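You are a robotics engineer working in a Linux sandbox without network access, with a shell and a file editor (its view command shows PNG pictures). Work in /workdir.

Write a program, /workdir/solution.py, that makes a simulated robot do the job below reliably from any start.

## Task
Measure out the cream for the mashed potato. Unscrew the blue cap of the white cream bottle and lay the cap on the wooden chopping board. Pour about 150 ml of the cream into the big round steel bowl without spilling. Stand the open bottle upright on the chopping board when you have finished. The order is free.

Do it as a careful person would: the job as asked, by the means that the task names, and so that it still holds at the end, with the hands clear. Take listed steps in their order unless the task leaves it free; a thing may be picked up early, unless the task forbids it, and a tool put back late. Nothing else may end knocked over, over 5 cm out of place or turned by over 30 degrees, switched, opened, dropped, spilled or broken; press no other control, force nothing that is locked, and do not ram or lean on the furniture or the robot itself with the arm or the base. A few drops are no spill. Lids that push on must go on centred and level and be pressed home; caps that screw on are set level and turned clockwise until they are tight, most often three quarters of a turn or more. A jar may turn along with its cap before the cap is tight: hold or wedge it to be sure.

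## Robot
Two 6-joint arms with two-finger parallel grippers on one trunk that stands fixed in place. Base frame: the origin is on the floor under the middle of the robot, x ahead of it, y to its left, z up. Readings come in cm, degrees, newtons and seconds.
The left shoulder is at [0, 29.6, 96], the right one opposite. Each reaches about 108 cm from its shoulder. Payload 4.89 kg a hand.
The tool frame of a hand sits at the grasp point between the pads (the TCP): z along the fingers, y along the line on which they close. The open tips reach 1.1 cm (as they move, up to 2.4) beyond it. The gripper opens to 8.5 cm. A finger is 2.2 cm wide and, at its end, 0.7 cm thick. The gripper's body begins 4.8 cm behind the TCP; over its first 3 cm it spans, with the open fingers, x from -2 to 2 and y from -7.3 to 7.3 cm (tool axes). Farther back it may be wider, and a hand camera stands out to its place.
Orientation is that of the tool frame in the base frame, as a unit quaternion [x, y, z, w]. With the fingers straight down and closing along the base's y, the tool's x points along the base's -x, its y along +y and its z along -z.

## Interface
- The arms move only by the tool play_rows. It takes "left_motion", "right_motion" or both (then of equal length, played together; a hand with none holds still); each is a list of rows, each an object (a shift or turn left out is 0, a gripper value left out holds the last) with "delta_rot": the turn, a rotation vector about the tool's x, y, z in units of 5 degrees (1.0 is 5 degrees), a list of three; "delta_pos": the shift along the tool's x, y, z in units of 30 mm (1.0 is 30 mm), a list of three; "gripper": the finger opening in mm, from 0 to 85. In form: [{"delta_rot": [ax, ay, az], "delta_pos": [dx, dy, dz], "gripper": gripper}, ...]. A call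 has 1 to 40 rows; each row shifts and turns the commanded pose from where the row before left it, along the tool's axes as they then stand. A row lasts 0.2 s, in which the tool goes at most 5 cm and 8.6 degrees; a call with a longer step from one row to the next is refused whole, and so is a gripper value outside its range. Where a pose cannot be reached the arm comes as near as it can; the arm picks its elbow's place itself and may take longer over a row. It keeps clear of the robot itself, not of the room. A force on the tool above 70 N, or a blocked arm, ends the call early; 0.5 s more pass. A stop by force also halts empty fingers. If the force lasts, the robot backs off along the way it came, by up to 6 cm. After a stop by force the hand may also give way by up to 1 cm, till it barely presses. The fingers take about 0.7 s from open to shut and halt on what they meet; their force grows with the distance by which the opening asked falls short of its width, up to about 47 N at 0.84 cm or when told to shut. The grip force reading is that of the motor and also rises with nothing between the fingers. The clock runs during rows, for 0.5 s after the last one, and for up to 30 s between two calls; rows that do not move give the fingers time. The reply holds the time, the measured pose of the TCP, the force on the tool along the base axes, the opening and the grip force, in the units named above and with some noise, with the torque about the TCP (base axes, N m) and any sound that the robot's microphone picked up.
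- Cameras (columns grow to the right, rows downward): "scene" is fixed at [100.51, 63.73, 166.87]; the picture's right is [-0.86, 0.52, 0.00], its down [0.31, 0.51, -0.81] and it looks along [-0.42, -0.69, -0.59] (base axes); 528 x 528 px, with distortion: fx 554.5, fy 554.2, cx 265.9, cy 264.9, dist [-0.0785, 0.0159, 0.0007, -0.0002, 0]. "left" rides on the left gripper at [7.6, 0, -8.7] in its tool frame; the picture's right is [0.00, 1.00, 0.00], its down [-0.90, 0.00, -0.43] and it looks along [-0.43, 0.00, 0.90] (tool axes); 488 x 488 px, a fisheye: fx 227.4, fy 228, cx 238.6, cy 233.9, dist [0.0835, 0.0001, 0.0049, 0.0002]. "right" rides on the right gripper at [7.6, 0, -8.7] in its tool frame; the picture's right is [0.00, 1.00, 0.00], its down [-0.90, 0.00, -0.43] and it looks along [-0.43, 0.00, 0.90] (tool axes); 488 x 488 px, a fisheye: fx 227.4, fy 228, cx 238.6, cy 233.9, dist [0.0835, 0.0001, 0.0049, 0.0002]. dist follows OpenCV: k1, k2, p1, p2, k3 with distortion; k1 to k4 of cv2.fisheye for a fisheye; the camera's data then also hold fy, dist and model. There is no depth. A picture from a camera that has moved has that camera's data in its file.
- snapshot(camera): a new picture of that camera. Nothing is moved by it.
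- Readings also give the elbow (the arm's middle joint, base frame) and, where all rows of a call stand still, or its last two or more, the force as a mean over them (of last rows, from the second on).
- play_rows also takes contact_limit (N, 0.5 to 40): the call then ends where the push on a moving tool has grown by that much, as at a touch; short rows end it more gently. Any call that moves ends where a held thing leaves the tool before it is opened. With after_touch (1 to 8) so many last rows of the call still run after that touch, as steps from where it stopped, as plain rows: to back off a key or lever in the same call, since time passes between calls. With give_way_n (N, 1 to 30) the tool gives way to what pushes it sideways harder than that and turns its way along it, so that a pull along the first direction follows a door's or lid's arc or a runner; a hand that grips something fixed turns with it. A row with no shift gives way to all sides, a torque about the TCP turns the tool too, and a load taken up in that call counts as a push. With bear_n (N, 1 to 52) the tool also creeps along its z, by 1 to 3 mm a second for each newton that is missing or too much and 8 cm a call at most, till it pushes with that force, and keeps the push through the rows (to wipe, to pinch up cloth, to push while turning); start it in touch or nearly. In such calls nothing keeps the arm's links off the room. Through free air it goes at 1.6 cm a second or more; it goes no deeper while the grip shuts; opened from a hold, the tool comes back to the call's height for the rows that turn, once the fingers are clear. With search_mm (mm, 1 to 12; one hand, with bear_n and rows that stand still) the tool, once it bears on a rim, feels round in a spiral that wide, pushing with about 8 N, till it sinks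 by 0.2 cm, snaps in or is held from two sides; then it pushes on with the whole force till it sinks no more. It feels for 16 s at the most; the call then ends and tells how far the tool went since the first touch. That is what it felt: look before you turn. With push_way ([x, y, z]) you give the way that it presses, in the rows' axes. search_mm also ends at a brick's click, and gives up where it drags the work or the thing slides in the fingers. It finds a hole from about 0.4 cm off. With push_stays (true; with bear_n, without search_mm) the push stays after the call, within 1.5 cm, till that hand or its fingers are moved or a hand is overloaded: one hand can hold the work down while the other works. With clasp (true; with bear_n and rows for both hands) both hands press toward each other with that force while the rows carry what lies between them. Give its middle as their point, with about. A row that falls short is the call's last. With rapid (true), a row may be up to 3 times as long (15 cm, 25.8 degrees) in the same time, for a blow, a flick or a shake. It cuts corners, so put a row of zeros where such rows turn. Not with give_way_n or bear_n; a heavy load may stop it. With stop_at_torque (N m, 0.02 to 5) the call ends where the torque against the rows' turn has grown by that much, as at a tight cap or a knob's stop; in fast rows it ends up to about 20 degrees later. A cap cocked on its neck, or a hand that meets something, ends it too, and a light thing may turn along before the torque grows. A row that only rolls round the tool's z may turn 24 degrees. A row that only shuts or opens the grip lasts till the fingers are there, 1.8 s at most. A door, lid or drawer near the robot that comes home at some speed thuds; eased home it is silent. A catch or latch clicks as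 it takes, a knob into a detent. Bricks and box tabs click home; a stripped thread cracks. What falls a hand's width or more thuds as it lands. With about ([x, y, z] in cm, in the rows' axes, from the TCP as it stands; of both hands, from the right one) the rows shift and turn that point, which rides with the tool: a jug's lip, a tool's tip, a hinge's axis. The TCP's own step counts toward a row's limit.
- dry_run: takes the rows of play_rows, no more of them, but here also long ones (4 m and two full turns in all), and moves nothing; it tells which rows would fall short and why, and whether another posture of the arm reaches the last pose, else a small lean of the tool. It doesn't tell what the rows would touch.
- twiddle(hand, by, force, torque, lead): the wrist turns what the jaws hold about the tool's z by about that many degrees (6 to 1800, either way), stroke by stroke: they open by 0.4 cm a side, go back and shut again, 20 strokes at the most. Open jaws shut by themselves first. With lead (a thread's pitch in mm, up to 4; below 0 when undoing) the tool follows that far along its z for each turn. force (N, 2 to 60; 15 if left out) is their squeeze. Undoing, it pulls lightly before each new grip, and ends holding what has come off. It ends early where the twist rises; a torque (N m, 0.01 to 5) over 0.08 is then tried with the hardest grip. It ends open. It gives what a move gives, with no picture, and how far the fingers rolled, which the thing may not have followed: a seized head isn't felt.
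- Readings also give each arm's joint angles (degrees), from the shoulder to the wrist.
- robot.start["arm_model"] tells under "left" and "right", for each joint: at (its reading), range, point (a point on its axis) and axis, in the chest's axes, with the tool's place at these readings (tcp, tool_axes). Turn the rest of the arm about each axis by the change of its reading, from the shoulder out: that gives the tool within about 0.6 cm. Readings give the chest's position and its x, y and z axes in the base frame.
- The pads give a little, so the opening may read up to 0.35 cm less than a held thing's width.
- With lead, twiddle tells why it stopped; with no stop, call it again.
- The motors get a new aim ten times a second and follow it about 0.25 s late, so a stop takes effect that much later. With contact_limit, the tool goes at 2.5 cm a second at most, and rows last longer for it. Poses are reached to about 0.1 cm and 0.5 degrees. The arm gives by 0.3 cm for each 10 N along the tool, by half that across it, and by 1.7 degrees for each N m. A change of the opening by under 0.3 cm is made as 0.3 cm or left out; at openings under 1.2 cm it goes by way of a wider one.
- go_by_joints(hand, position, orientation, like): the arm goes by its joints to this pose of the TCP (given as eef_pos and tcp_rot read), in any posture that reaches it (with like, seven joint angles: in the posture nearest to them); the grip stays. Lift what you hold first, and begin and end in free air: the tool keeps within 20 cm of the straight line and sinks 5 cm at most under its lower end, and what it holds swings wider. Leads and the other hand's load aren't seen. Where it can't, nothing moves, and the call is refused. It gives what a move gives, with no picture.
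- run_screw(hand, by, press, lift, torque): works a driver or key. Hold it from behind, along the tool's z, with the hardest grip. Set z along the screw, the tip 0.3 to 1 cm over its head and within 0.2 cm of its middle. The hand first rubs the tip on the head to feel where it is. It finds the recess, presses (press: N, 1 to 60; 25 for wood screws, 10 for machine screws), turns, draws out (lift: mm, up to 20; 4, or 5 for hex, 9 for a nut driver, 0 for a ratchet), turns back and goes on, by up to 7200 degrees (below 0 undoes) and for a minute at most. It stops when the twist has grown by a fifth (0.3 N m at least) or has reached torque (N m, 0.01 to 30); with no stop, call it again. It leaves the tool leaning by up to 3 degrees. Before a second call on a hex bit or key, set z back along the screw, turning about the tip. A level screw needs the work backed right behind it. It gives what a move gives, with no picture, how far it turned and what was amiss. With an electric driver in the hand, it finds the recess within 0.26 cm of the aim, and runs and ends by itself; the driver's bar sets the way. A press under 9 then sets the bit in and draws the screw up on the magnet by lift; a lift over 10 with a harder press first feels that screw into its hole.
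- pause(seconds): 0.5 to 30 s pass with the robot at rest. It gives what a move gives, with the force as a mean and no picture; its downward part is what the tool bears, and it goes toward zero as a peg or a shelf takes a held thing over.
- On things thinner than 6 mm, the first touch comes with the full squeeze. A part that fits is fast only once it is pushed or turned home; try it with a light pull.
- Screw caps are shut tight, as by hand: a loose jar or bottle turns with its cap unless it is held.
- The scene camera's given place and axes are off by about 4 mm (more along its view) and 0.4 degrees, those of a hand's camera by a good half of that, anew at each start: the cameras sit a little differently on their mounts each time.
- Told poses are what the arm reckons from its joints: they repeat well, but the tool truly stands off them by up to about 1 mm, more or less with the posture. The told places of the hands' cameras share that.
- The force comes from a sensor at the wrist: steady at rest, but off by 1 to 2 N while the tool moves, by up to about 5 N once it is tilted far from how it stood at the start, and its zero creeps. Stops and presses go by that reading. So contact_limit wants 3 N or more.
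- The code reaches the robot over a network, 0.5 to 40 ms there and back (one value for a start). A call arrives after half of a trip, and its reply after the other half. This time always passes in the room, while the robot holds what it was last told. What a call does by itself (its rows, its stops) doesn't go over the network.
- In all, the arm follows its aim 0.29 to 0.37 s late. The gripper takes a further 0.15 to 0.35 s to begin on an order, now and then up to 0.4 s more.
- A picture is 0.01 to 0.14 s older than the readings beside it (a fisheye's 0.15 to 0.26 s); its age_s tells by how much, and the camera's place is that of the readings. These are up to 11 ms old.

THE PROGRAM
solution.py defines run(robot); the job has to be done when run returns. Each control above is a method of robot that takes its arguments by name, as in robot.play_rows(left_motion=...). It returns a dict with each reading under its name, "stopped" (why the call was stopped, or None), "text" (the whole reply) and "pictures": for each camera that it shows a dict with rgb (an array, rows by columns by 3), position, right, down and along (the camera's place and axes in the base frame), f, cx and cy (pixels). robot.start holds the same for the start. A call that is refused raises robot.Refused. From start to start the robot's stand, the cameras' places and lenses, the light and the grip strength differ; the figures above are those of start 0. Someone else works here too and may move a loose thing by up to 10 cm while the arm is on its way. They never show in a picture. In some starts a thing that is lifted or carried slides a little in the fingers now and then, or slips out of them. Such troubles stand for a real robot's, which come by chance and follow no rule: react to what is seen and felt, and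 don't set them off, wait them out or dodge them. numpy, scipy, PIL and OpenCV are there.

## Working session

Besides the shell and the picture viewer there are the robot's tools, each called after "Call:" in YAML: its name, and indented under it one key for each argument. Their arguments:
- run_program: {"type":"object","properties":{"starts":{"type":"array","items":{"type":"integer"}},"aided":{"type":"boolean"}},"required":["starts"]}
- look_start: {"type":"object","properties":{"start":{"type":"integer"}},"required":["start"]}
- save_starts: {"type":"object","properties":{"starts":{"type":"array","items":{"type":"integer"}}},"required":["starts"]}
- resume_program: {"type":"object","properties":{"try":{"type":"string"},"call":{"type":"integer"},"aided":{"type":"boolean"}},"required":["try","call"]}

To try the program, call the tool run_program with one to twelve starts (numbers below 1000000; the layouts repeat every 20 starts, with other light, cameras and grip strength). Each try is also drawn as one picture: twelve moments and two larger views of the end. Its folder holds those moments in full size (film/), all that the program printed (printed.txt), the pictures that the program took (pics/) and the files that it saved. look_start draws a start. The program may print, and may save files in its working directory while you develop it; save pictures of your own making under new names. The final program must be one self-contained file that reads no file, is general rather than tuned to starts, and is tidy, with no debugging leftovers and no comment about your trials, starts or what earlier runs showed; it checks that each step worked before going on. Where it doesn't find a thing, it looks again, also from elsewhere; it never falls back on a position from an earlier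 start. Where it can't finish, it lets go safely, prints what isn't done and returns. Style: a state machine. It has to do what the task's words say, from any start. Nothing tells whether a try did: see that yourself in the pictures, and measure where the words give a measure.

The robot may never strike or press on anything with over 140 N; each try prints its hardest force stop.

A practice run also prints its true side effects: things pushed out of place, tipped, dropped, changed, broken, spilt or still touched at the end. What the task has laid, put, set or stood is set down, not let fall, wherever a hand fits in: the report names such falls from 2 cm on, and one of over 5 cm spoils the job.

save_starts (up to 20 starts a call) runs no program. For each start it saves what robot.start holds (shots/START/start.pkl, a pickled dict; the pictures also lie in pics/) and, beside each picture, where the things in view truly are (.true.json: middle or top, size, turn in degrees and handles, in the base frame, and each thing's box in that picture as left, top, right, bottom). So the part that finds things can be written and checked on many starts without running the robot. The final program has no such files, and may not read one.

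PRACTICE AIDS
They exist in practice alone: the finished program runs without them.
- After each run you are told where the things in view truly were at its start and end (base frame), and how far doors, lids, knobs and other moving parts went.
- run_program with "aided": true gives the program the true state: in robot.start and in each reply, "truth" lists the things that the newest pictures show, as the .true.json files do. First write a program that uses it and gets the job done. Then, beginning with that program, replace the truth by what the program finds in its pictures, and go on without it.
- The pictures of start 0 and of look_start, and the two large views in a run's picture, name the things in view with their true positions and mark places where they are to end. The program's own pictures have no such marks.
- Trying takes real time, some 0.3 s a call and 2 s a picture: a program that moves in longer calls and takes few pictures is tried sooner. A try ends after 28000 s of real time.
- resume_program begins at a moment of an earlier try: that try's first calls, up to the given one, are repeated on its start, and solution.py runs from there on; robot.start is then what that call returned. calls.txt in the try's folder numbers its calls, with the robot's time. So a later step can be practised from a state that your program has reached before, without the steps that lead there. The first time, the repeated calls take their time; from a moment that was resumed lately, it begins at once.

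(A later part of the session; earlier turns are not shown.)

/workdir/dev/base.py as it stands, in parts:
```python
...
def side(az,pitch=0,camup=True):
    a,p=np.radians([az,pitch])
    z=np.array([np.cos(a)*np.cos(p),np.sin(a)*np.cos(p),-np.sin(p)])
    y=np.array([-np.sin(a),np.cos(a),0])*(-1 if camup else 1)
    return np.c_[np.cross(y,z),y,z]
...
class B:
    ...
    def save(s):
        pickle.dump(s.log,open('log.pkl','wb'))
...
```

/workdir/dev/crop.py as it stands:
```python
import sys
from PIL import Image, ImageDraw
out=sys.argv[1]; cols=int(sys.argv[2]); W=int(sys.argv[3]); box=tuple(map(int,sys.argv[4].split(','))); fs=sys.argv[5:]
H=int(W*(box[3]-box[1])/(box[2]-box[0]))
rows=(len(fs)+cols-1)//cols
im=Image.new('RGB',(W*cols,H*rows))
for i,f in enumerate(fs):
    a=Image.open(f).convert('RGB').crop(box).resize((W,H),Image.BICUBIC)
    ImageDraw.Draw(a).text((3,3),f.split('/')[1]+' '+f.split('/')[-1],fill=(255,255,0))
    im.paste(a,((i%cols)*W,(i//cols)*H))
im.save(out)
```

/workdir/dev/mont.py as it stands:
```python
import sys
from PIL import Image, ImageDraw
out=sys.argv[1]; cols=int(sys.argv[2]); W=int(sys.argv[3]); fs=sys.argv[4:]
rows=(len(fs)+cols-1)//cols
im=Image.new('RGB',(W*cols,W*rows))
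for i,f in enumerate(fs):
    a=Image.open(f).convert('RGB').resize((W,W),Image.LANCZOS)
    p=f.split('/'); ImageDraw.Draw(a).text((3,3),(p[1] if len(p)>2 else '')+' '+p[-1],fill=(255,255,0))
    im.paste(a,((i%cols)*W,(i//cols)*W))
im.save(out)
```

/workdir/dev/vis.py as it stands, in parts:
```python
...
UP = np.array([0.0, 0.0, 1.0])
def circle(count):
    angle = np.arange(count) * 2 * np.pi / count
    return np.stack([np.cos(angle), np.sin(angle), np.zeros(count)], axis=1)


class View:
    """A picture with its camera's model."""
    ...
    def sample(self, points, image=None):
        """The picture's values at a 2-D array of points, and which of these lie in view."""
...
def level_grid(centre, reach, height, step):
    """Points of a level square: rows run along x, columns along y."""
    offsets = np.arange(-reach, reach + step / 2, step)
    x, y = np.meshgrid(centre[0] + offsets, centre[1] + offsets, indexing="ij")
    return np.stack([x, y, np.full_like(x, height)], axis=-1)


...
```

Call:
run_program:
  starts: [1,2,3,4,5,6,7,8]
  aided: true

```text
start 1: the program ran to its end; ended at 33 s after 32 calls; force stops 0; side effects: none; picture: runs/005_start1/film.png
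truly, at the start (base frame, cm): cream bottle middle [60.8, -3.5, 98.7], turned 65.0 degrees; steel mixing bowl middle [63.0, 27.0, 95.9], turned 90.0 degrees; chopping board top [63.0, -29.8, 93.2], turned 90.0 degrees; cream cap middle [60.8, -3.5, 107.0], turned 65.0 degrees; salt mill head middle [68.5, -2.0, 102.2], turned to 0.0 degrees (shut 0.0, open 360.0); salt mill middle [68.5, -2.0, 94.9], turned 90.0 degrees; end-grain chopping board middle [63.0, -29.8, 91.6], turned 87.0 degrees; pepper mill head middle [75.8, -2.8, 102.2], turned to 0.0 degrees (shut 0.0, open 360.0)
truly, at the end (base frame, cm): cream bottle middle [60.8, -3.5, 98.7], turned 74.0 degrees; steel mixing bowl middle [63.0, 27.0, 95.9], turned 90.0 degrees; chopping board top [63.0, -29.8, 93.2], turned 90.0 degrees; cream cap middle [60.8, -3.5, 107.0], turned 74.0 degrees; salt mill head middle [68.5, -2.0, 102.2], turned to 0.0 degrees (shut 0.0, open 360.0); salt mill middle [68.5, -2.0, 94.9], turned 90.0 degrees; pepper mill head middle [75.8, -2.8, 102.2], turned to 0.0 degrees (shut 0.0, open 360.0); pepper mill middle [75.8, -2.8, 94.9], turned 90.0 degrees; end-grain chopping board middle [63.0, -29.8, 91.6], turned 87.0 degrees
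truly, parts that move: salt mill head turns from 0 (shut) to 360 (open) degrees: 0 at the start, 0 to 0 on the way, 0 at the end; pepper mill head turns from 0 (shut) to 360 (open) degrees: 0 at the start, 0 to 0 on the way, 0 at the end
.0] q [38.0, 28.1, 0.0, 102.4, 40.5, -117.8, -0.1]
at t 11.8 L [60.79, -3.53, 98.02] 8.53 [-1.5, -0.6, 2.0]
grip left 7.05 48.8 [-1.6, -0.5, 2.2] [0.11, 0.28, -0.01] 14.1
gripped t 14.1 L [60.79, -3.51, 98.02] 7.05 [-1.6, -0.5, 2.2]
move left [ 60.8  -3.5 101. ] err [ 0.    0.   -0.06] [-0.162  0.014 -0.066] t 16.1 F [-1.6, 0.3, 1.4] q [38.1, 25.6, 0.0, 101.0, 36.6, -118.0, 0.2]
  T lift cream bottle ((60.8, -3.5, 98.7), 65.0, 0) -> ((60.8, -3.5, 98.8), 69.0, 0)
  T lift cream cap ((60.8, -3.5, 107.0), 65.0, 0) -> ((60.8, -3.5, 107.2), 69.0, 0)
lift t 16.1 L [60.8, -3.5, 100.94] 6.92 [-1.6, 0.3, 1.4]
  T bowl cream bottle ((60.8, -3.5, 98.8), 69.0, 0) -> ((65.9, 30.1, 111.6), 68.0, 1)
  T bowl cream cap ((60.8, -3.5, 107.2), 69.0, 0) -> ((65.8, 30.2, 119.9), 68.0, 1)
bowl t 21.1 L [65.96, 30.07, 113.98] 6.8 [-2.4, -0.6, -2.3]
move left [ 66  30 114] err [ 0.01 -0.05  0.  ] [-0.13   0.251  0.005] t 23.0 F [-1.9, 0.2, -1.7] q [-12.2, -2.5, 0.0, 114.0, 21.2, -62.7, -29.9]
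  T tilt cream bottle ((65.9, 30.1, 111.6), 68.0, 1) -> ((66.2, 31.2, 111.9), 67.0, 30)
  T tilt cream cap ((65.8, 30.2, 119.9), 68.0, 1) -> ((65.1, 27.2, 119.1), 67.0, 30)
tilt t 23.0 L [66.01, 29.95, 114.0] 6.8 [-1.9, 0.2, -1.7]
move left [ 66  30 114] err [0.01 0.04 0.03] [ 0.482 -0.063 -0.275] t 24.9 F [-2.2, -0.7, -2.1] q [-12.5, -2.5, 0.0, 114.1, 21.5, -62.2, -0.6]
move left [ 56.8  -3.5 114. ] err [ 0.15 -0.04  0.06] [ 0.     0.    -0.066] t 28.4 F [-2.0, 0.2, -1.9] q [41.0, 14.4, 0.0, 95.1, 19.5, -121.0, 0.0]
  T back cream bottle ((66.2, 31.2, 111.9), 67.0, 30) -> ((56.9, -3.5, 111.6), 73.0, 1)
  T back cream cap ((65.1, 27.2, 119.1), 67.0, 30) -> ((56.8, -3.5, 120.0), 73.0, 1)
back t 28.4 L [56.95, -3.54, 114.06] 6.8 [-2.0, 0.2, -1.9]
move left [ 60.8  -3.5 101. ] err [-0.03 -0.03  0.16] [-0.007 -0.081  0.264] t 30.5 F [-1.8, 0.3, 4.9] q [38.2, 25.5, 0.0, 100.7, 36.1, -118.5, 0.1]
STOP play_rows stopped in row 2 (left hand): the force on the tool changed by as much as was asked; the commanded pose now lies on the row's line, as far along as the tool got
move left [60.8 -3.5 97. ] err [ 0.   -0.01  4.16] [-0.074  0.088  0.345] t 31.5 F [-1.6, -0.2, 1.7] q [38.3, 25.6, 0.0, 100.6, 36.1, -118.7, 0.1]
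  T down cream bottle ((56.9, -3.5, 111.6), 73.0, 1) -> ((60.7, -3.5, 98.7), 74.0, 1)
  T down cream cap ((56.8, -3.5, 120.0), 73.0, 1) -> ((60.6, -3.5, 107.0), 74.0, 1)
down t 31.5 L [60.8, -3.51, 101.16] 6.8 [-1.6, -0.2, 1.7]
grip left 8.53 0.1 [-2.1, -0.3, 2.2] [0.1, 0.31, -0.09] 32.9

start 2: the program ran to its end; ended at 33 s after 32 calls; force stops 0; side effects: none; picture: runs/005_start2/film.png
truly, at the start (base frame, cm): cream bottle middle [70.8, -3.5, 98.7], turned 65.0 degrees; steel mixing bowl middle [73.0, 27.0, 95.9], turned 90.0 degrees; chopping board top [73.0, -29.8, 93.2], turned 90.0 degrees; cream cap middle [70.8, -3.5, 107.0], turned 65.0 degrees; salt mill head middle [78.5, -2.0, 102.2], turned to 0.0 degrees (shut 0.0, open 360.0)
truly, at the end (base frame, cm): cream bottle middle [70.8, -3.4, 98.7], turned 65.0 degrees; steel mixing bowl middle [73.0, 27.0, 95.9], turned 90.0 degrees; chopping board top [73.0, -29.8, 93.2], turned 90.0 degrees; salt mill middle [78.5, -2.0, 94.9], turned 90.0 degrees; salt mill head middle [78.5, -2.0, 102.2], turned to 0.0 degrees (shut 0.0, open 360.0); cream cap middle [70.8, -3.4, 107.0], turned 65.0 degrees; pepper mill middle [85.8, -2.8, 94.9], turned 90.0 degrees; pepper mill head middle [85.8, -2.8, 102.2], turned to 0.0 degrees (shut 0.0, open 360.0); end-grain chopping board middle [73.0, -29.8, 91.6], turned 87.0 degrees
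truly, parts that move: salt mill head turns from 0 (shut) to 360 (open) degrees: 0 at the start, 0 to 0 on the way, 0 at the end; pepper mill head turns from 0 (shut) to 360 (open) degrees: 0 at the start, 0 to 0 on the way, 0 at the end
84, -3.58, 97.95] 8.51 [0.9, 0.9, 2.1]
grip left 6.85 54.7 [0.4, 0.4, 1.7] [0.32, 0.29, -0.34] 14.6
  T gripped cream cap ((70.8, -3.5, 107.0), 65.0, 0) -> ((70.8, -3.4, 107.0), 65.0, 0)
gripped t 14.6 L [70.83, -3.55, 97.97] 6.85 [0.4, 0.4, 1.7]
move left [ 70.8  -3.5 101. ] err [-0.03  0.    0.03] [-0.062  0.097  0.092] t 15.9 F [1.1, 0.7, -2.5] q [25.5, 29.9, 0.0, 93.8, 33.8, -90.5, 0.2]
  T lift cream bottle ((70.8, -3.5, 98.7), 65.0, 0) -> ((70.8, -3.4, 101.8), 65.0, 0)
  T lift cream cap ((70.8, -3.4, 107.0), 65.0, 0) -> ((70.8, -3.3, 110.1), 65.0, 0)
lift t 15.9 L [70.77, -3.5, 101.03] 6.85 [1.1, 0.7, -2.5]
  T bowl cream bottle ((70.8, -3.4, 101.8), 65.0, 0) -> ((66.1, 30.1, 114.7), 75.0, 0)
  T bowl cream cap ((70.8, -3.3, 110.1), 65.0, 0) -> ((66.1, 30.1, 123.0), 75.0, 0)
bowl t 20.6 L [66.16, 30.04, 114.02] 6.85 [0.9, 0.7, -2.8]
move left [ 66  30 114] err [ 0.01  0.06 -0.07] [-0.252 -0.07  -0.003] t 22.5 F [0.5, 1.2, -2.6] q [-12.4, -2.5, 0.0, 114.4, 22.1, -62.6, -29.7]
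  T tilt cream bottle ((66.1, 30.1, 114.7), 75.0, 0) -> ((65.9, 29.8, 114.5), 75.0, 30)
  T tilt cream cap ((66.1, 30.1, 123.0), 75.0, 0) -> ((64.8, 25.8, 121.8), 75.0, 30)
tilt t 22.5 L [66.01, 30.06, 113.93] 6.85 [0.5, 1.2, -2.6]
move left [ 66  30 114] err [ 0.   -0.03  0.02] [ 0.6   -0.406  0.046] t 24.2 F [0.9, 0.8, -2.8] q [-12.3, -2.6, 0.0, 114.3, 22.0, -62.8, -0.5]
move left [ 66.8  -3.5 114. ] err [-0.01 -0.12  0.1 ] [-0.106  0.272  0.171] t 27.8 F [1.0, 0.8, -2.6] q [27.6, 18.6, 0.0, 89.3, 17.7, -92.7, 0.2]
  T back cream bottle ((65.9, 29.8, 114.5), 75.0, 30) -> ((66.8, -3.5, 114.8), 65.0, 0)
  T back cream cap ((64.8, 25.8, 121.8), 75.0, 30) -> ((66.8, -3.5, 123.1), 65.0, 0)
back t 27.8 L [66.79, -3.62, 114.1] 6.85 [1.0, 0.8, -2.6]
move left [ 70.8  -3.5 101. ] err [0.02 0.02 0.13] [-0.026  0.255  0.092] t 29.6 F [0.5, 0.3, -1.8] q [25.5, 30.0, 0.0, 93.5, 33.3, -90.6, 0.2]
STOP play_rows stopped in row 9 (left hand): the force on the tool changed by as much as was asked; the commanded pose now lies on the row's line, as far along as the tool got
move left [70.8 -3.5 97. ] err [0.05 0.06 0.98] [-0.29  -0.185 -0.418] t 32.0 F [0.9, 0.0, -0.9] q [25.2, 32.4, 0.0, 95.3, 38.0, -89.8, 0.1]
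  T down cream bottle ((66.8, -3.5, 114.8), 65.0, 0) -> ((70.9, -3.4, 98.7), 65.0, 0)
  T down cream cap ((66.8, -3.5, 123.1), 65.0, 0) -> ((70.9, -3.3, 107.0), 65.0, 0)
down t 32.0 L [70.85, -3.44, 97.98] 6.85 [0.9, 0.0, -0.9]
grip left 8.51 0.0 [0.6, 0.5, 1.7] [0.24, 0.33, -0.27] 33.3

start 3: the program ran to its end; ended at 33 s after 32 calls; force stops 0; side effects: none; picture: runs/005_start3/film.png
truly, at the start (base frame, cm): cream bottle middle [65.8, -3.5, 98.7], turned 65.0 degrees; steel mixing bowl middle [68.0, 27.0, 95.9], turned 90.0 degrees; chopping board top [68.0, -29.8, 93.2], turned 90.0 degrees; cream cap middle [65.8, -3.5, 107.0], turned 65.0 degrees
truly, at the end (base frame, cm): cream bottle middle [65.7, -3.6, 98.7], turned 72.0 degrees; steel mixing bowl middle [68.0, 27.0, 95.9], turned 90.0 degrees; chopping board top [68.0, -29.8, 93.2], turned 90.0 degrees; salt mill middle [73.5, -2.0, 94.9], turned 90.0 degrees; salt mill head middle [73.5, -2.0, 102.2], turned to 0.0 degrees (shut 0.0, open 360.0); cream cap middle [65.7, -3.6, 107.0], turned 72.0 degrees; pepper mill middle [80.8, -2.8, 94.9], turned 90.0 degrees; pepper mill head middle [80.8, -2.8, 102.2], turned to 0.0 degrees (shut 0.0, open 360.0); end-grain chopping board middle [68.0, -29.8, 91.6], turned 87.0 degrees
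truly, parts that move: salt mill head turns from 0 (shut) to 360 (open) degrees: 0 at the start, 0 to 0 on the way, 0 at the end; pepper mill head turns from 0 (shut) to 360 (open) degrees: 0 at the start, 0 to 0 on the way, 0 at the end
2.4 F [2.2, 0.0, 1.1] q [27.7, 28.3, 0.0, 102.2, 40.7, -92.3, 0.1]
at t 12.4 L [65.85, -3.52, 97.98] 8.51 [2.2, 0.0, 1.1]
grip left 6.84 53.8 [2.0, 0.1, 1.6] [0.05, 0.28, -0.06] 14.6
gripped t 14.6 L [65.87, -3.49, 97.97] 6.84 [2.0, 0.1, 1.6]
move left [ 65.8  -3.5 101. ] err [ 0.   -0.02  0.  ] [-0.009 -0.413  0.092] t 16.0 F [2.3, 0.1, -4.2] q [28.0, 25.8, 0.0, 100.9, 37.0, -93.2, -0.2]
  T lift cream bottle ((65.8, -3.5, 98.7), 65.0, 0) -> ((65.6, -3.5, 101.3), 69.0, 1)
  T lift cream cap ((65.8, -3.5, 107.0), 65.0, 0) -> ((65.5, -3.5, 109.7), 69.0, 1)
lift t 16.0 L [65.8, -3.52, 101.0] 6.8 [2.3, 0.1, -4.2]
  T bowl cream bottle ((65.6, -3.5, 101.3), 69.0, 1) -> ((65.8, 29.9, 114.5), 79.0, 0)
  T bowl cream cap ((65.5, -3.5, 109.7), 69.0, 1) -> ((65.8, 29.9, 122.8), 79.0, 0)
bowl t 20.7 L [65.99, 29.89, 114.13] 6.8 [2.5, -1.1, -3.4]
move left [ 66  30 114] err [ 0.02  0.   -0.01] [-0.099  0.326  0.016] t 22.5 F [1.9, -0.1, -3.4] q [-12.3, -2.5, 0.0, 114.0, 21.2, -62.7, -29.9]
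  T tilt cream bottle ((65.8, 29.9, 114.5), 79.0, 0) -> ((65.8, 29.9, 114.3), 79.0, 30)
  T tilt cream cap ((65.8, 29.9, 122.8), 79.0, 0) -> ((64.7, 25.9, 121.5), 79.0, 30)
tilt t 22.5 L [66.02, 30.0, 113.99] 6.8 [1.9, -0.1, -3.4]
move left [ 66  30 114] err [ 0.02 -0.01  0.03] [ 0.321 -0.042  0.046] t 24.5 F [2.5, 0.0, -3.2] q [-12.3, -2.5, 0.0, 114.1, 21.6, -62.7, -0.3]
move left [ 61.8  -3.5 114. ] err [0.07 0.04 0.03] [-0.149 -0.299  0.267] t 28.0 F [2.0, 0.5, -3.5] q [30.3, 13.8, 0.0, 96.1, 20.2, -95.5, 0.0]
  T back cream bottle ((65.8, 29.9, 114.3), 79.0, 30) -> ((61.7, -3.4, 114.4), 69.0, 1)
  T back cream cap ((64.7, 25.9, 121.5), 79.0, 30) -> ((61.6, -3.4, 122.7), 69.0, 1)
back t 28.0 L [61.87, -3.46, 114.03] 6.8 [2.0, 0.5, -3.5]
move left [ 65.8  -3.5 101. ] err [ 0.    0.01 -0.02] [ 0.316 -0.07  -0.321] t 29.9 F [2.1, -0.3, -2.8] q [27.8, 25.7, 0.0, 100.8, 36.5, -92.5, -0.3]
STOP play_rows stopped in row 7 (left hand): the force on the tool changed by as much as was asked; the commanded pose now lies on the row's line, as far along as the tool got
move left [65.8 -3.5 97. ] err [0.1  0.01 1.8 ] [-0.378  0.167  0.25 ] t 31.8 F [1.9, -0.5, -1.4] q [28.0, 27.6, 0.0, 101.7, 39.3, -93.2, 0.4]
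  T down cream bottle ((61.7, -3.4, 114.4), 69.0, 1) -> ((65.6, -3.4, 98.8), 72.0, 1)
  T down cream cap ((61.6, -3.4, 122.7), 69.0, 1) -> ((65.5, -3.3, 107.1), 72.0, 1)
down t 31.8 L [65.9, -3.49, 98.8] 6.8 [1.9, -0.5, -1.4]
grip left 8.51 0.1 [2.1, -0.7, 0.7] [0.03, 0.16, -0.04] 33.2

start 4: the program ran to its end; ended at 33 s after 32 calls; force stops 0; side effects: none; picture: runs/005_start4/film.png
truly, at the start (base frame, cm): cream bottle middle [65.8, -8.5, 98.7], turned 65.0 degrees; steel mixing bowl middle [68.0, 22.0, 95.9], turned 90.0 degrees; chopping board top [68.0, -34.8, 93.2], turned 90.0 degrees; cream cap middle [65.8, -8.5, 107.0], turned 65.0 degrees
truly, at the end (base frame, cm): cream bottle middle [65.8, -8.5, 98.7], turned 66.0 degrees; steel mixing bowl middle [68.0, 22.0, 95.9], turned 90.0 degrees; chopping board top [68.0, -34.8, 93.2], turned 90.0 degrees; salt mill middle [73.5, -7.0, 94.9], turned 90.0 degrees; salt mill head middle [73.5, -7.0, 102.2], turned to 0.0 degrees (shut 0.0, open 360.0); cream cap middle [65.8, -8.5, 107.0], turned 66.0 degrees; pepper mill middle [80.8, -7.8, 94.9], turned 90.0 degrees; pepper mill head middle [80.8, -7.8, 102.2], turned to 0.0 degrees (shut 0.0, open 360.0); end-grain chopping board middle [68.0, -34.8, 91.6], turned 88.0 degrees
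truly, parts that move: salt mill head turns from 0 (shut) to 360 (open) degrees: 0 at the start, 0 to 0 on the way, 0 at the end; pepper mill head turns from 0 (shut) to 360 (open) degrees: 0 at the start, 0 to 0 on the way, 0 at the end
.9, 1.2] q [32.8, 32.2, 0.0, 95.6, 37.8, -97.8, -0.1]
at t 11.9 L [65.81, -8.51, 97.94] 8.53 [0.9, -1.9, 1.2]
grip left 6.83 43.0 [0.6, -1.4, 1.0] [0.08, 0.16, 0.17] 14.0
gripped t 14.0 L [65.8, -8.51, 97.94] 6.83 [0.6, -1.4, 1.0]
move left [ 65.8  -8.5 101. ] err [-0.01  0.02  0.03] [ 0.079 -0.018  0.074] t 15.2 F [0.4, -2.1, -2.9] q [32.8, 29.7, 0.0, 94.2, 34.0, -97.8, 0.0]
  T lift cream bottle ((65.8, -8.5, 98.7), 65.0, 0) -> ((65.8, -8.5, 101.8), 65.0, 0)
  T lift cream cap ((65.8, -8.5, 107.0), 65.0, 0) -> ((65.8, -8.5, 110.1), 65.0, 0)
lift t 15.2 L [65.79, -8.48, 101.03] 6.83 [0.4, -2.1, -2.9]
  T bowl cream bottle ((65.8, -8.5, 101.8), 65.0, 0) -> ((66.0, 30.1, 114.1), 76.0, 0)
  T bowl cream cap ((65.8, -8.5, 110.1), 65.0, 0) -> ((66.0, 30.1, 122.4), 76.0, 0)
bowl t 20.3 L [66.17, 30.01, 113.88] 6.83 [0.6, -3.1, -3.4]
move left [ 66  30 114] err [ 0.02  0.08 -0.03] [-0.246 -0.028 -0.158] t 22.1 F [1.3, -2.6, -4.4] q [-12.5, -2.5, 0.0, 114.3, 21.9, -62.4, -29.8]
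  T tilt cream bottle ((66.0, 30.1, 114.1), 76.0, 0) -> ((65.8, 30.1, 114.1), 76.0, 30)
  T tilt cream cap ((66.0, 30.1, 122.4), 76.0, 0) -> ((64.7, 26.1, 121.3), 76.0, 30)
tilt t 22.1 L [66.02, 30.08, 113.97] 6.83 [1.3, -2.6, -4.4]
move left [ 66  30 114] err [ 0.02 -0.02 -0.03] [ 0.391 -0.133  0.137] t 23.8 F [0.6, -2.5, -4.2] q [-12.2, -2.5, 0.0, 114.2, 21.7, -62.9, -0.4]
move left [ 61.8  -8.5 114. ] err [ 0.07 -0.08  0.21] [-0.027  0.255  0.408] t 27.6 F [0.3, -1.6, -2.8] q [35.4, 18.9, 0.0, 88.7, 17.4, -100.8, 0.2]
  T back cream bottle ((65.8, 30.1, 114.1), 76.0, 30) -> ((61.8, -8.5, 114.4), 66.0, 0)
  T back cream cap ((64.7, 26.1, 121.3), 76.0, 30) -> ((61.8, -8.5, 122.7), 66.0, 0)
back t 27.6 L [61.87, -8.58, 114.21] 6.83 [0.3, -1.6, -2.8]
move left [ 65.8  -8.5 101. ] err [ 0.   -0.06  0.01] [-0.123  0.193 -0.163] t 29.5 F [0.6, -1.8, -2.5] q [32.7, 29.8, 0.0, 94.1, 33.8, -97.5, 0.2]
STOP play_rows stopped in row 8 (left hand): the force on the tool changed by as much as was asked; the commanded pose now lies on the row's line, as far along as the tool got
move left [65.8 -8.5 97. ] err [0.08 0.   1.51] [-0.123  0.193 -0.163] t 31.6 F [1.1, -2.4, -2.2] q [32.6, 31.7, 0.0, 95.3, 36.9, -97.5, 0.2]
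  T down cream bottle ((61.8, -8.5, 114.4), 66.0, 0) -> ((65.8, -8.4, 98.7), 66.0, 0)
  T down cream cap ((61.8, -8.5, 122.7), 66.0, 0) -> ((65.7, -8.4, 107.0), 66.0, 0)
down t 31.6 L [65.88, -8.5, 98.51] 6.83 [1.1, -2.4, -2.2]
grip left 8.47 0.1 [0.4, -2.3, 0.5] [0.03, 0.09, 0.32] 32.8

start 5: the program ran to its end; ended at 32 s after 32 calls; force stops 0; side effects: none; picture: runs/005_start5/film.png
truly, at the start (base frame, cm): cream bottle middle [60.8, -3.5, 98.7], turned 65.0 degrees; steel mixing bowl middle [63.0, 27.0, 95.9], turned 90.0 degrees; chopping board top [63.0, -29.8, 93.2], turned 90.0 degrees; cream cap middle [60.8, -3.5, 107.0], turned 65.0 degrees; salt mill head middle [68.5, -2.0, 102.2], turned to 0.0 degrees (shut 0.0, open 360.0); salt mill middle [68.5, -2.0, 94.9], turned 90.0 degrees
truly, at the end (base frame, cm): cream bottle middle [60.9, -3.7, 98.7], turned 71.0 degrees; steel mixing bowl middle [63.0, 27.0, 95.9], turned 90.0 degrees; chopping board top [63.0, -29.8, 93.2], turned 90.0 degrees; cream cap middle [60.9, -3.7, 107.0], turned 71.0 degrees; salt mill head middle [68.5, -2.0, 102.2], turned to 0.0 degrees (shut 0.0, open 360.0); salt mill middle [68.5, -2.0, 94.9], turned 90.0 degrees; pepper mill head middle [75.8, -2.8, 102.2], turned to 0.0 degrees (shut 0.0, open 360.0); pepper mill middle [75.8, -2.8, 94.9], turned 90.0 degrees; end-grain chopping board middle [63.0, -29.8, 91.6], turned 87.0 degrees; butter block middle [65.0, -58.2, 93.2]
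truly, parts that move: salt mill head turns from 0 (shut) to 360 (open) degrees: 0 at the start, 0 to 0 on the way, 0 at the end; pepper mill head turns from 0 (shut) to 360 (open) degrees: 0 at the start, 0 to 0 on the way, 0 at the end
gripped cream bottle ((60.8, -3.5, 98.7), 65.0, 0) -> ((60.8, -3.6, 98.7), 65.0, 0)
  T gripped cream cap ((60.8, -3.5, 107.0), 65.0, 0) -> ((60.8, -3.6, 107.0), 65.0, 0)
gripped t 14.3 L [60.76, -3.51, 97.98] 6.84 [4.3, 0.0, -2.8]
move left [ 60.8  -3.5 101. ] err [ 0.03 -0.01  0.05] [ 0.079 -0.018 -0.242] t 15.6 F [4.3, -0.7, -2.8] q [30.7, 21.6, 0.0, 106.9, 38.5, -95.5, -0.1]
  T lift cream bottle ((60.8, -3.6, 98.7), 65.0, 0) -> ((61.0, -3.6, 98.7), 70.0, 0)
  T lift cream cap ((60.8, -3.6, 107.0), 65.0, 0) -> ((61.0, -3.6, 107.0), 70.0, 0)
lift t 15.6 L [60.83, -3.51, 101.05] 6.84 [4.3, -0.7, -2.8]
  T bowl cream bottle ((61.0, -3.6, 98.7), 70.0, 0) -> ((66.1, 29.9, 111.6), 81.0, 0)
  T bowl cream cap ((61.0, -3.6, 107.0), 70.0, 0) -> ((66.1, 29.9, 120.0), 81.0, 0)
bowl t 20.3 L [65.89, 29.99, 113.98] 6.84 [3.9, 0.6, -7.1]
move left [ 66  30 114] err [ 0.02  0.05 -0.05] [-0.252 -0.07  -0.003] t 22.1 F [3.4, 0.2, -7.3] q [-12.4, -2.5, 0.0, 114.2, 21.8, -62.5, -29.8]
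  T tilt cream bottle ((66.1, 29.9, 111.6), 81.0, 0) -> ((66.5, 31.4, 111.5), 82.0, 30)
  T tilt cream cap ((66.1, 29.9, 120.0), 81.0, 0) -> ((65.3, 27.5, 118.7), 82.0, 30)
tilt t 22.1 L [66.02, 30.05, 113.95] 6.81 [3.4, 0.2, -7.3]
move left [ 66  30 114] err [ 0.06  0.02 -0.01] [ 0.402 -0.053 -0.195] t 23.8 F [4.2, 0.4, -7.3] q [-12.5, -2.4, 0.0, 114.1, 21.6, -62.3, -0.4]
move left [ 56.8  -3.5 114. ] err [-0.01  0.    0.14] [-0.062  0.097 -0.066] t 27.3 F [4.9, 0.1, -7.6] q [33.6, 9.3, 0.0, 101.3, 20.5, -98.5, 0.1]
  T back cream bottle ((66.5, 31.4, 111.5), 82.0, 30) -> ((56.9, -3.6, 111.3), 71.0, 1)
  T back cream cap ((65.3, 27.5, 118.7), 82.0, 30) -> ((56.8, -3.5, 119.6), 71.0, 1)
back t 27.3 L [56.79, -3.5, 114.14] 6.81 [4.9, 0.1, -7.6]
move left [ 60.8  -3.5 101. ] err [ 0.   -0.13  0.56] [ 0.018  0.079 -0.145] t 29.2 F [3.1, -1.0, 6.7] q [31.0, 21.3, 0.0, 106.5, 37.6, -95.9, 0.1]
STOP play_rows stopped in row 2 (left hand): the force on the tool changed by as much as was asked; the commanded pose now lies on the row's line, as far along as the tool got
move left [60.8 -3.5 97. ] err [ 0.03 -0.11  4.56] [-0.176 -0.044 -0.145] t 30.2 F [4.3, -0.5, -2.6] q [30.9, 21.3, 0.0, 106.6, 38.0, -95.8, 0.2]
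  T down cream bottle ((56.9, -3.6, 111.3), 71.0, 1) -> ((60.9, -3.7, 98.7), 71.0, 0)
  T down cream cap ((56.8, -3.5, 119.6), 71.0, 1) -> ((60.9, -3.7, 107.0), 71.0, 0)
down t 30.2 L [60.83, -3.61, 101.56] 6.81 [4.3, -0.5, -2.6]
grip left 8.53 0.0 [4.5, 0.7, -3.2] [-0.14, -0.4, -0.4] 32.3

start 6: the program ran to its end; ended at 33 s after 32 calls; force stops 0; side effects: none; picture: runs/005_start6/film.png
truly, at the start (base frame, cm): cream bottle middle [70.8, -3.5, 98.7], turned 65.0 degrees; steel mixing bowl middle [73.0, 27.0, 95.9], turned 90.0 degrees; chopping board top [73.0, -29.8, 93.2], turned 90.0 degrees; cream cap middle [70.8, -3.5, 107.0], turned 65.0 degrees
truly, at the end (base frame, cm): cream bottle middle [70.8, -3.6, 98.7], turned 65.0 degrees; steel mixing bowl middle [73.0, 27.0, 95.9], turned 90.0 degrees; chopping board top [73.0, -29.8, 93.2], turned 90.0 degrees; salt mill middle [78.5, -2.0, 94.9], turned 90.0 degrees; salt mill head middle [78.5, -2.0, 102.2], turned to 0.0 degrees (shut 0.0, open 360.0); cream cap middle [70.8, -3.6, 107.0], turned 65.0 degrees; pepper mill middle [85.8, -2.8, 94.9], turned 90.0 degrees; pepper mill head middle [85.8, -2.8, 102.2], turned to 0.0 degrees (shut 0.0, open 360.0); end-grain chopping board middle [73.0, -29.8, 91.6], turned 88.0 degrees
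truly, parts that move: salt mill head turns from 0 (shut) to 360 (open) degrees: 0 at the start, 0 to 0 on the way, 0 at the end; pepper mill head turns from 0 (shut) to 360 (open) degrees: 0 at the start, 0 to 0 on the way, 0 at the end
, -0.37] 14.6
  T gripped cream bottle ((70.8, -3.5, 98.7), 65.0, 0) -> ((70.8, -3.6, 98.7), 65.0, 0)
  T gripped cream cap ((70.8, -3.5, 107.0), 65.0, 0) -> ((70.8, -3.6, 107.0), 65.0, 0)
gripped t 14.6 L [70.83, -3.49, 98.06] 6.84 [1.7, 2.1, 3.5]
move left [ 70.8  -3.5 101. ] err [-0.06 -0.01  0.01] [-0.     0.    -0.163] t 15.7 F [2.1, 2.5, -0.8] q [25.5, 30.0, 0.0, 93.8, 33.7, -90.3, 0.0]
  T lift cream bottle ((70.8, -3.6, 98.7), 65.0, 0) -> ((70.7, -3.6, 101.6), 65.0, 0)
  T lift cream cap ((70.8, -3.6, 107.0), 65.0, 0) -> ((70.7, -3.6, 110.0), 65.0, 0)
lift t 15.7 L [70.74, -3.51, 101.01] 6.84 [2.1, 2.5, -0.8]
  T bowl cream bottle ((70.7, -3.6, 101.6), 65.0, 0) -> ((65.9, 29.8, 114.7), 75.0, 0)
  T bowl cream cap ((70.7, -3.6, 110.0), 65.0, 0) -> ((65.9, 29.8, 123.0), 75.0, 0)
bowl t 20.4 L [65.91, 29.87, 114.05] 6.84 [2.8, 1.7, -0.6]
move left [ 66  30 114] err [0.01 0.04 0.01] [-0.001  0.034  0.124] t 22.3 F [2.7, 2.0, 0.1] q [-12.3, -2.5, 0.0, 114.2, 21.6, -62.8, -30.0]
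  T tilt cream bottle ((65.9, 29.8, 114.7), 75.0, 0) -> ((65.9, 29.7, 114.6), 75.0, 30)
  T tilt cream cap ((65.9, 29.8, 123.0), 75.0, 0) -> ((64.9, 25.7, 121.8), 75.0, 30)
tilt t 22.3 L [66.01, 30.04, 114.01] 6.84 [2.7, 2.0, 0.1]
move left [ 66  30 114] err [-0.03  0.   -0.03] [ 0.311 -0.123  0.057] t 24.0 F [2.5, 2.2, -0.5] q [-12.3, -2.6, 0.0, 114.3, 21.7, -62.8, -0.3]
move left [ 66.8  -3.5 114. ] err [-0.09 -0.1   0.03] [ 0.097  0.062 -0.224] t 27.5 F [2.0, 2.7, -0.6] q [27.5, 18.5, 0.0, 89.6, 18.0, -92.4, -0.1]
  T back cream bottle ((65.9, 29.7, 114.6), 75.0, 30) -> ((66.7, -3.6, 114.7), 65.0, 0)
  T back cream cap ((64.9, 25.7, 121.8), 75.0, 30) -> ((66.7, -3.7, 123.0), 65.0, 0)
back t 27.5 L [66.71, -3.6, 114.03] 6.84 [2.0, 2.7, -0.6]
move left [ 70.8  -3.5 101. ] err [0.02 0.03 0.09] [-0.     0.    -0.163] t 29.4 F [1.9, 2.0, 0.1] q [25.4, 29.9, 0.0, 93.6, 33.5, -90.2, -0.1]
STOP play_rows stopped in row 9 (left hand): the force on the tool changed by as much as was asked; the commanded pose now lies on the row's line, as far along as the tool got
move left [70.8 -3.5 97. ] err [ 0.06 -0.03  1.07] [-0.176 -0.044  0.329] t 31.7 F [2.8, 3.0, 1.5] q [25.6, 32.5, 0.0, 95.0, 37.6, -91.0, 0.2]
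  T down cream bottle ((66.7, -3.6, 114.7), 65.0, 0) -> ((70.8, -3.6, 98.7), 65.0, 0)
  T down cream cap ((66.7, -3.7, 123.0), 65.0, 0) -> ((70.8, -3.6, 107.0), 65.0, 0)
down t 31.7 L [70.86, -3.53, 98.07] 6.84 [2.8, 3.0, 1.5]
grip left 8.52 0.0 [1.7, 2.8, 3.5] [0.25, 0.41, -0.41] 33.0

start 7: the program ran to its end; ended at 32 s after 32 calls; force stops 0; side effects: none; picture: runs/005_start7/film.png
truly, at the start (base frame, cm): cream bottle middle [65.8, -3.5, 98.7], turned 65.0 degrees; steel mixing bowl middle [68.0, 27.0, 95.9], turned 90.0 degrees; chopping board top [68.0, -29.8, 93.2], turned 90.0 degrees; cream cap middle [65.8, -3.5, 107.0], turned 65.0 degrees
truly, at the end (base frame, cm): cream bottle middle [65.8, -3.4, 98.7], turned 63.0 degrees; steel mixing bowl middle [68.0, 27.0, 95.9], turned 90.0 degrees; chopping board top [68.0, -29.8, 93.2], turned 90.0 degrees; salt mill middle [73.5, -2.0, 94.9], turned 90.0 degrees; salt mill head middle [73.5, -2.0, 102.2], turned to 0.0 degrees (shut 0.0, open 360.0); cream cap middle [65.8, -3.4, 107.0], turned 63.0 degrees; pepper mill middle [80.8, -2.8, 94.9], turned 90.0 degrees; pepper mill head middle [80.8, -2.8, 102.2], turned to 0.0 degrees (shut 0.0, open 360.0); end-grain chopping board middle [68.0, -29.8, 91.6], turned 87.0 degrees
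truly, parts that move: salt mill head turns from 0 (shut) to 360 (open) degrees: 0 at the start, 0 to 0 on the way, 0 at the end; pepper mill head turns from 0 (shut) to 360 (open) degrees: 0 at the start, 0 to 0 on the way, 0 at the end
28.0, 28.3, 0.0, 102.0, 40.1, -93.2, 0.2]
at t 12.0 L [65.78, -3.5, 98.03] 8.52 [-2.9, -5.6, 0.2]
grip left 6.84 56.6 [-3.0, -5.4, 0.1] [0.13, -0.12, 0.86] 14.1
gripped t 14.1 L [65.76, -3.51, 98.02] 6.84 [-3.0, -5.4, 0.1]
move left [ 65.8  -3.5 101. ] err [ 0.08  0.   -0.04] [-0.026  0.255  0.092] t 15.1 F [-3.0, -5.9, -4.0] q [28.0, 25.8, 0.0, 100.5, 36.0, -93.1, 0.1]
  T lift cream bottle ((65.8, -3.5, 98.7), 65.0, 0) -> ((65.9, -3.5, 101.6), 65.0, 0)
  T lift cream cap ((65.8, -3.5, 107.0), 65.0, 0) -> ((65.9, -3.5, 110.0), 65.0, 0)
lift t 15.1 L [65.88, -3.5, 100.96] 6.84 [-3.0, -5.9, -4.0]
  T bowl cream bottle ((65.9, -3.5, 101.6), 65.0, 0) -> ((65.7, 30.1, 114.0), 73.0, 2)
  T bowl cream cap ((65.9, -3.5, 110.0), 65.0, 0) -> ((65.5, 30.2, 122.3), 73.0, 2)
bowl t 19.8 L [65.97, 30.04, 114.02] 6.84 [-2.5, -6.1, -4.6]
move left [ 66  30 114] err [ 0.04 -0.05 -0.07] [-0.146 -0.026  0.088] t 21.4 F [-2.7, -5.4, -4.8] q [-12.1, -2.5, 0.0, 114.2, 21.8, -63.0, -29.9]
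  T tilt cream bottle ((65.7, 30.1, 114.0), 73.0, 2) -> ((65.8, 30.1, 114.0), 74.0, 30)
  T tilt cream cap ((65.5, 30.2, 122.3), 73.0, 2) -> ((64.5, 26.1, 121.2), 74.0, 30)
tilt t 21.4 L [66.04, 29.95, 113.93] 6.84 [-2.7, -5.4, -4.8]
move left [ 66  30 114] err [0.01 0.05 0.01] [ 0.402 -0.053  0.127] t 23.0 F [-2.7, -5.7, -4.6] q [-12.3, -2.6, 0.0, 114.2, 21.5, -62.7, -0.5]
move left [ 61.8  -3.5 114. ] err [-0.15 -0.07  0.16] [-0.396  0.088 -0.242] t 26.4 F [-3.2, -5.4, -4.5] q [30.3, 13.6, 0.0, 96.1, 19.7, -95.1, 0.4]
  T back cream bottle ((65.8, 30.1, 114.0), 74.0, 30) -> ((61.4, -3.4, 114.2), 63.0, 1)
  T back cream cap ((64.5, 26.1, 121.2), 74.0, 30) -> ((61.3, -3.3, 122.5), 63.0, 1)
back t 26.4 L [61.65, -3.57, 114.16] 6.84 [-3.2, -5.4, -4.5]
move left [ 65.8  -3.5 101. ] err [-0.05  0.1   0.03] [0.097 0.062 0.25 ] t 28.5 F [-2.8, -6.1, -4.0] q [28.0, 25.6, 0.0, 100.8, 36.3, -93.2, -0.1]
STOP play_rows stopped in row 7 (left hand): the force on the tool changed by as much as was asked; the commanded pose now lies on the row's line, as far along as the tool got
move left [65.8 -3.5 97. ] err [0.   0.   1.72] [ 0.018  0.079 -0.339] t 30.4 F [-3.4, -5.9, -2.9] q [27.8, 27.6, 0.0, 101.9, 39.3, -92.5, 0.0]
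  T down cream bottle ((61.4, -3.4, 114.2), 63.0, 1) -> ((65.6, -3.4, 98.8), 63.0, 1)
  T down cream cap ((61.3, -3.3, 122.5), 63.0, 1) -> ((65.4, -3.3, 107.1), 63.0, 1)
down t 30.4 L [65.8, -3.5, 98.72] 6.84 [-3.4, -5.9, -2.9]
grip left 8.52 0.1 [-3.0, -5.9, -0.7] [0.06, -0.2, 0.98] 31.7

start 8: the program ran to its end; ended at 33 s after 32 calls; force stops 0; side effects: none; picture: runs/005_start8/film.png
truly, at the start (base frame, cm): cream bottle middle [65.8, -8.5, 98.7], turned 65.0 degrees; steel mixing bowl middle [68.0, 22.0, 95.9], turned 90.0 degrees; chopping board top [68.0, -34.8, 93.2], turned 90.0 degrees; cream cap middle [65.8, -8.5, 107.0], turned 65.0 degrees; end-grain chopping board middle [68.0, -34.8, 91.6], turned 87.0 degrees; salt mill head middle [73.5, -7.0, 102.2], turned to 0.0 degrees (shut 0.0, open 360.0); salt mill middle [73.5, -7.0, 94.9], turned 90.0 degrees
truly, at the end (base frame, cm): cream bottle middle [65.9, -8.4, 98.7], turned 62.0 degrees; steel mixing bowl middle [68.0, 22.0, 95.9], turned 90.0 degrees; chopping board top [68.0, -34.8, 93.2], turned 90.0 degrees; salt mill middle [73.5, -7.0, 94.9], turned 90.0 degrees; salt mill head middle [73.5, -7.0, 102.2], turned to 0.0 degrees (shut 0.0, open 360.0); cream cap middle [65.9, -8.4, 107.0], turned 62.0 degrees; pepper mill middle [80.8, -7.8, 94.9], turned 90.0 degrees; pepper mill head middle [80.8, -7.8, 102.2], turned to 0.0 degrees (shut 0.0, open 360.0); end-grain chopping board middle [68.0, -34.8, 91.6], turned 87.0 degrees
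truly, parts that move: salt mill head turns from 0 (shut) to 360 (open) degrees: 0 at the start, 0 to 0 on the way, 0 at the end; pepper mill head turns from 0 (shut) to 360 (open) degrees: 0 at the start, 0 to 0 on the way, 0 at the end
 F [0.9, 2.3, 2.2] q [43.7, 41.7, 0.0, 78.2, 29.6, -138.7, 0.4]
at t 11.7 L [65.84, -8.52, 98.02] 8.53 [0.9, 2.3, 2.2]
grip left 7.13 47.9 [0.8, 2.3, 2.4] [-0.03, 0.42, -0.43] 13.8
gripped t 13.8 L [65.83, -8.52, 98.06] 7.13 [0.8, 2.3, 2.4]
move left [ 65.8  -8.5 101. ] err [ 0.01  0.   -0.03] [-0.32  -0.095  0.025] t 14.9 F [0.8, 2.0, -1.9] q [43.7, 39.8, 0.0, 77.1, 26.9, -138.7, 0.3]
  T lift cream bottle ((65.8, -8.5, 98.7), 65.0, 0) -> ((65.8, -8.5, 101.6), 65.0, 0)
  T lift cream cap ((65.8, -8.5, 107.0), 65.0, 0) -> ((65.8, -8.5, 109.9), 65.0, 0)
lift t 14.9 L [65.81, -8.5, 100.97] 7.13 [0.8, 2.0, -1.9]
  T bowl cream bottle ((65.8, -8.5, 101.6), 65.0, 0) -> ((65.9, 30.0, 114.7), 45.0, 0)
  T bowl cream cap ((65.8, -8.5, 109.9), 65.0, 0) -> ((65.8, 30.0, 123.1), 45.0, 0)
bowl t 20.0 L [65.89, 29.99, 114.12] 7.13 [0.3, 1.6, -1.1]
move left [ 66  30 114] err [-0.02  0.03  0.03] [-0.176 -0.253 -0.306] t 21.8 F [0.6, 1.8, -1.0] q [-12.5, -2.6, 0.0, 114.3, 22.0, -62.2, -29.7]
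  T tilt cream bottle ((65.9, 30.0, 114.7), 45.0, 0) -> ((65.9, 29.7, 114.6), 41.0, 30)
  T tilt cream cap ((65.8, 30.0, 123.1), 45.0, 0) -> ((64.7, 25.7, 121.8), 41.0, 30)
tilt t 21.8 L [65.98, 30.03, 114.03] 7.13 [0.6, 1.8, -1.0]
move left [ 66  30 114] err [ 0.02 -0.04  0.01] [ 0.321 -0.042  0.046] t 23.5 F [0.6, 1.9, -1.0] q [-12.2, -2.5, 0.0, 114.1, 21.5, -62.9, -0.3]
move left [ 61.8  -8.5 114. ] err [ 0.08  0.   -0.03] [-0.092  0.239 -0.218] t 27.3 F [0.7, 2.2, -0.7] q [46.2, 30.7, 0.0, 71.8, 12.2, -141.0, 0.3]
  T back cream bottle ((65.9, 29.7, 114.6), 41.0, 30) -> ((61.8, -8.5, 114.5), 62.0, 0)
  T back cream cap ((64.7, 25.7, 121.8), 41.0, 30) -> ((61.8, -8.5, 122.8), 62.0, 0)
back t 27.3 L [61.88, -8.5, 113.97] 7.08 [0.7, 2.2, -0.7]
move left [ 65.8  -8.5 101. ] err [-0.04  0.03  0.04] [-0.092  0.239  0.268] t 29.2 F [0.7, 2.0, -0.8] q [43.8, 39.7, 0.0, 76.9, 26.3, -139.0, 0.3]
STOP play_rows stopped in row 9 (left hand): the force on the tool changed by as much as was asked; the commanded pose now lies on the row's line, as far along as the tool got
move left [65.8 -8.5 97. ] err [0.1  0.07 1.16] [ 0.165 -0.074  0.187] t 31.5 F [1.5, 1.5, 0.1] q [43.7, 41.7, 0.0, 78.3, 30.2, -138.9, -0.4]
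  T down cream bottle ((61.8, -8.5, 114.5), 62.0, 0) -> ((65.8, -8.4, 98.7), 62.0, 1)
  T down cream cap ((61.8, -8.5, 122.8), 62.0, 0) -> ((65.8, -8.5, 107.0), 62.0, 1)
down t 31.5 L [65.9, -8.43, 98.16] 7.08 [1.5, 1.5, 0.1]
grip left 8.53 0.0 [1.1, 1.8, 2.7] [-0.03, 0.42, -0.34] 32.8
```

```bash
cd /workdir; for s in 1 2 3 4 5 6 7 8; do echo == $s; grep -h '^az\|STOP.*right\|  T \(survey\|flip\|pre\|near\|at\)' runs/005_start$s/printed.txt | cut -c1-200; done; grep -h "fall\|reach" runs/005_start1/printed.txt | cut -c1-900; cat runs/005_start1/calls.txt | tr '\n' ';'
```

```text
== 1
az -10
== 2
az -25
== 3
az -25
== 4
az -25
== 5
az -25
== 6
az -25
== 7
az -25
== 8
az 5
{'stopped': None, 'text': 'right hand would fall short: row 1 (row 1: joint 3 at its end (1 is at the shoulder); short by 17.6 cm and 4.0 degrees; no clear posture reaches the last pose from here)', 'right hand would fall short': 'row 1 (row 1: joint 3 at its end (1 is at the shoulder); short by 17.6 cm and 4.0 degrees; no clear posture reaches the last pose from here)', 'truth': [{'name': 'cream bottle', 'centre': [60.8, -3.5, 98.7], 'size': [6.9, 6.9, 17.4], 'yaw': 65.0, 'tilt': 0, 'foot_top_z': [90.0, 107.4]}, {'name': 'steel mixing bowl', 'centre': [63.0, 27.0, 95.9], 'size': [29.4, 29.4, 11.8], 'yaw': 90.0, 'tilt': 0, 'foot_top_z': [90.0, 101.8]}, {'name': 'chopping board', 'top': [63.0, -29.8, 93.2], 'size': [40.0, 28.0], 'yaw': 90.0}, {'name': 'cream cap', 'centre': [60.8, -3.5, 107.0], 'size': [6.3, 6.3, 1.4], 'yaw': 65.0, 'tilt': 0, 'foot_top_z': [106.3, 107.7]}, {'name': 'salt 
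1 1.7 s play_rows;2 1.8 s snapshot;3 1.8 s snapshot;4 6.5 s go_by_joints;5 6.6 s snapshot;6 8.7 s play_rows;7 8.7 s snapshot;8 8.7 s snapshot;9 8.7 s snapshot;10 8.8 s dry_run;11 10.1 s play_rows;12 10.1 s snapshot;13 11.8 s play_rows;14 11.8 s snapshot;15 14.1 s play_rows;16 14.1 s snapshot;17 14.1 s snapshot;18 16.1 s play_rows;19 16.1 s snapshot;20 21.1 s play_rows;21 21.1 s snapshot;22 21.1 s snapshot;23 23.0 s play_rows;24 23.0 s snapshot;25 24.9 s play_rows;26 28.4 s play_rows;27 28.4 s snapshot;28 30.5 s play_rows;29 31.5 s play_rows;30 31.6 s snapshot;31 31.6 s snapshot;32 32.9 s play_rows;
```

```bash
cd /workdir
cat > dev/load.py <<'E'
import json,glob,sys,os,pickle
import numpy as np
from PIL import Image
def pic(f):
    d=json.load(open(f[:-4]+'.json')); d['rgb']=np.array(Image.open(f).convert('RGB')); return d
E
cat > dev/t2.py <<'E'
import sys; sys.path.insert(0,'dev')
from vis import *; from load import *
fs=sorted(glob.glob('runs/004_start0/pics/*right.png'))
ref=View(pic('runs/004_start0/pics/085_right.png'))
def chroma(v): 
    a=cv2.GaussianBlur(v.rgb,(0,0),0.7); return np.log((a[...,1]+10)/(a[...,2]+10))
g=level_grid([68,22],10,91.6,0.08)
tiles=[]
for n in ['088','090','092','096','100','105','112','126']:
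    v=View(pic(f'runs/004_start0/pics/{n}_right.png'))
    d=v.sample(g,chroma(v))[0]-ref.sample(g,chroma(ref))[0]
    tiles.append(np.clip(d*1000+60,0,255))
top=np.vstack([np.hstack(tiles[:4]),np.hstack(tiles[4:])])
rad=np.arange(11.5,16.5,0.04); pts=np.array([68,22,101.8])+rad[:,None,None]*circle(top.shape[1])[None]
rim=v.sample(pts)[0]
im=np.vstack([np.repeat(top[...,None],3,2),rim]).astype(np.uint8)
Image.fromarray(im).save('view/m.png')
# bottle outline
v=View(pic('runs/003_start0/pics/039_left.png'))
a=np.radians(-15); y=np.array([-np.sin(a),np.cos(a),0])
zz,yy=np.meshgrid(np.arange(109,94,-0.025),np.arange(5,-5,-0.025),indexing='ij')
im=v.sample(np.array([65.86,-8.45,0])+yy[...,None]*y+zz[...,None]*UP)[0].astype(np.uint8).copy()
for z in range(95,109): cv2.line(im,(0,int((109-z)*40)),(20,int((109-z)*40)),(255,255,0)); cv2.putText(im,str(z),(22,int((109-z)*40)+4),0,0.4,(255,255,0))
for k in range(-4,5): cv2.line(im,(200+k*40,580),(200+k*40,600),(255,255,0))
Image.fromarray(im).save('view/m2.png')
E
python3 dev/t2.py
```

```text
(no output)
```

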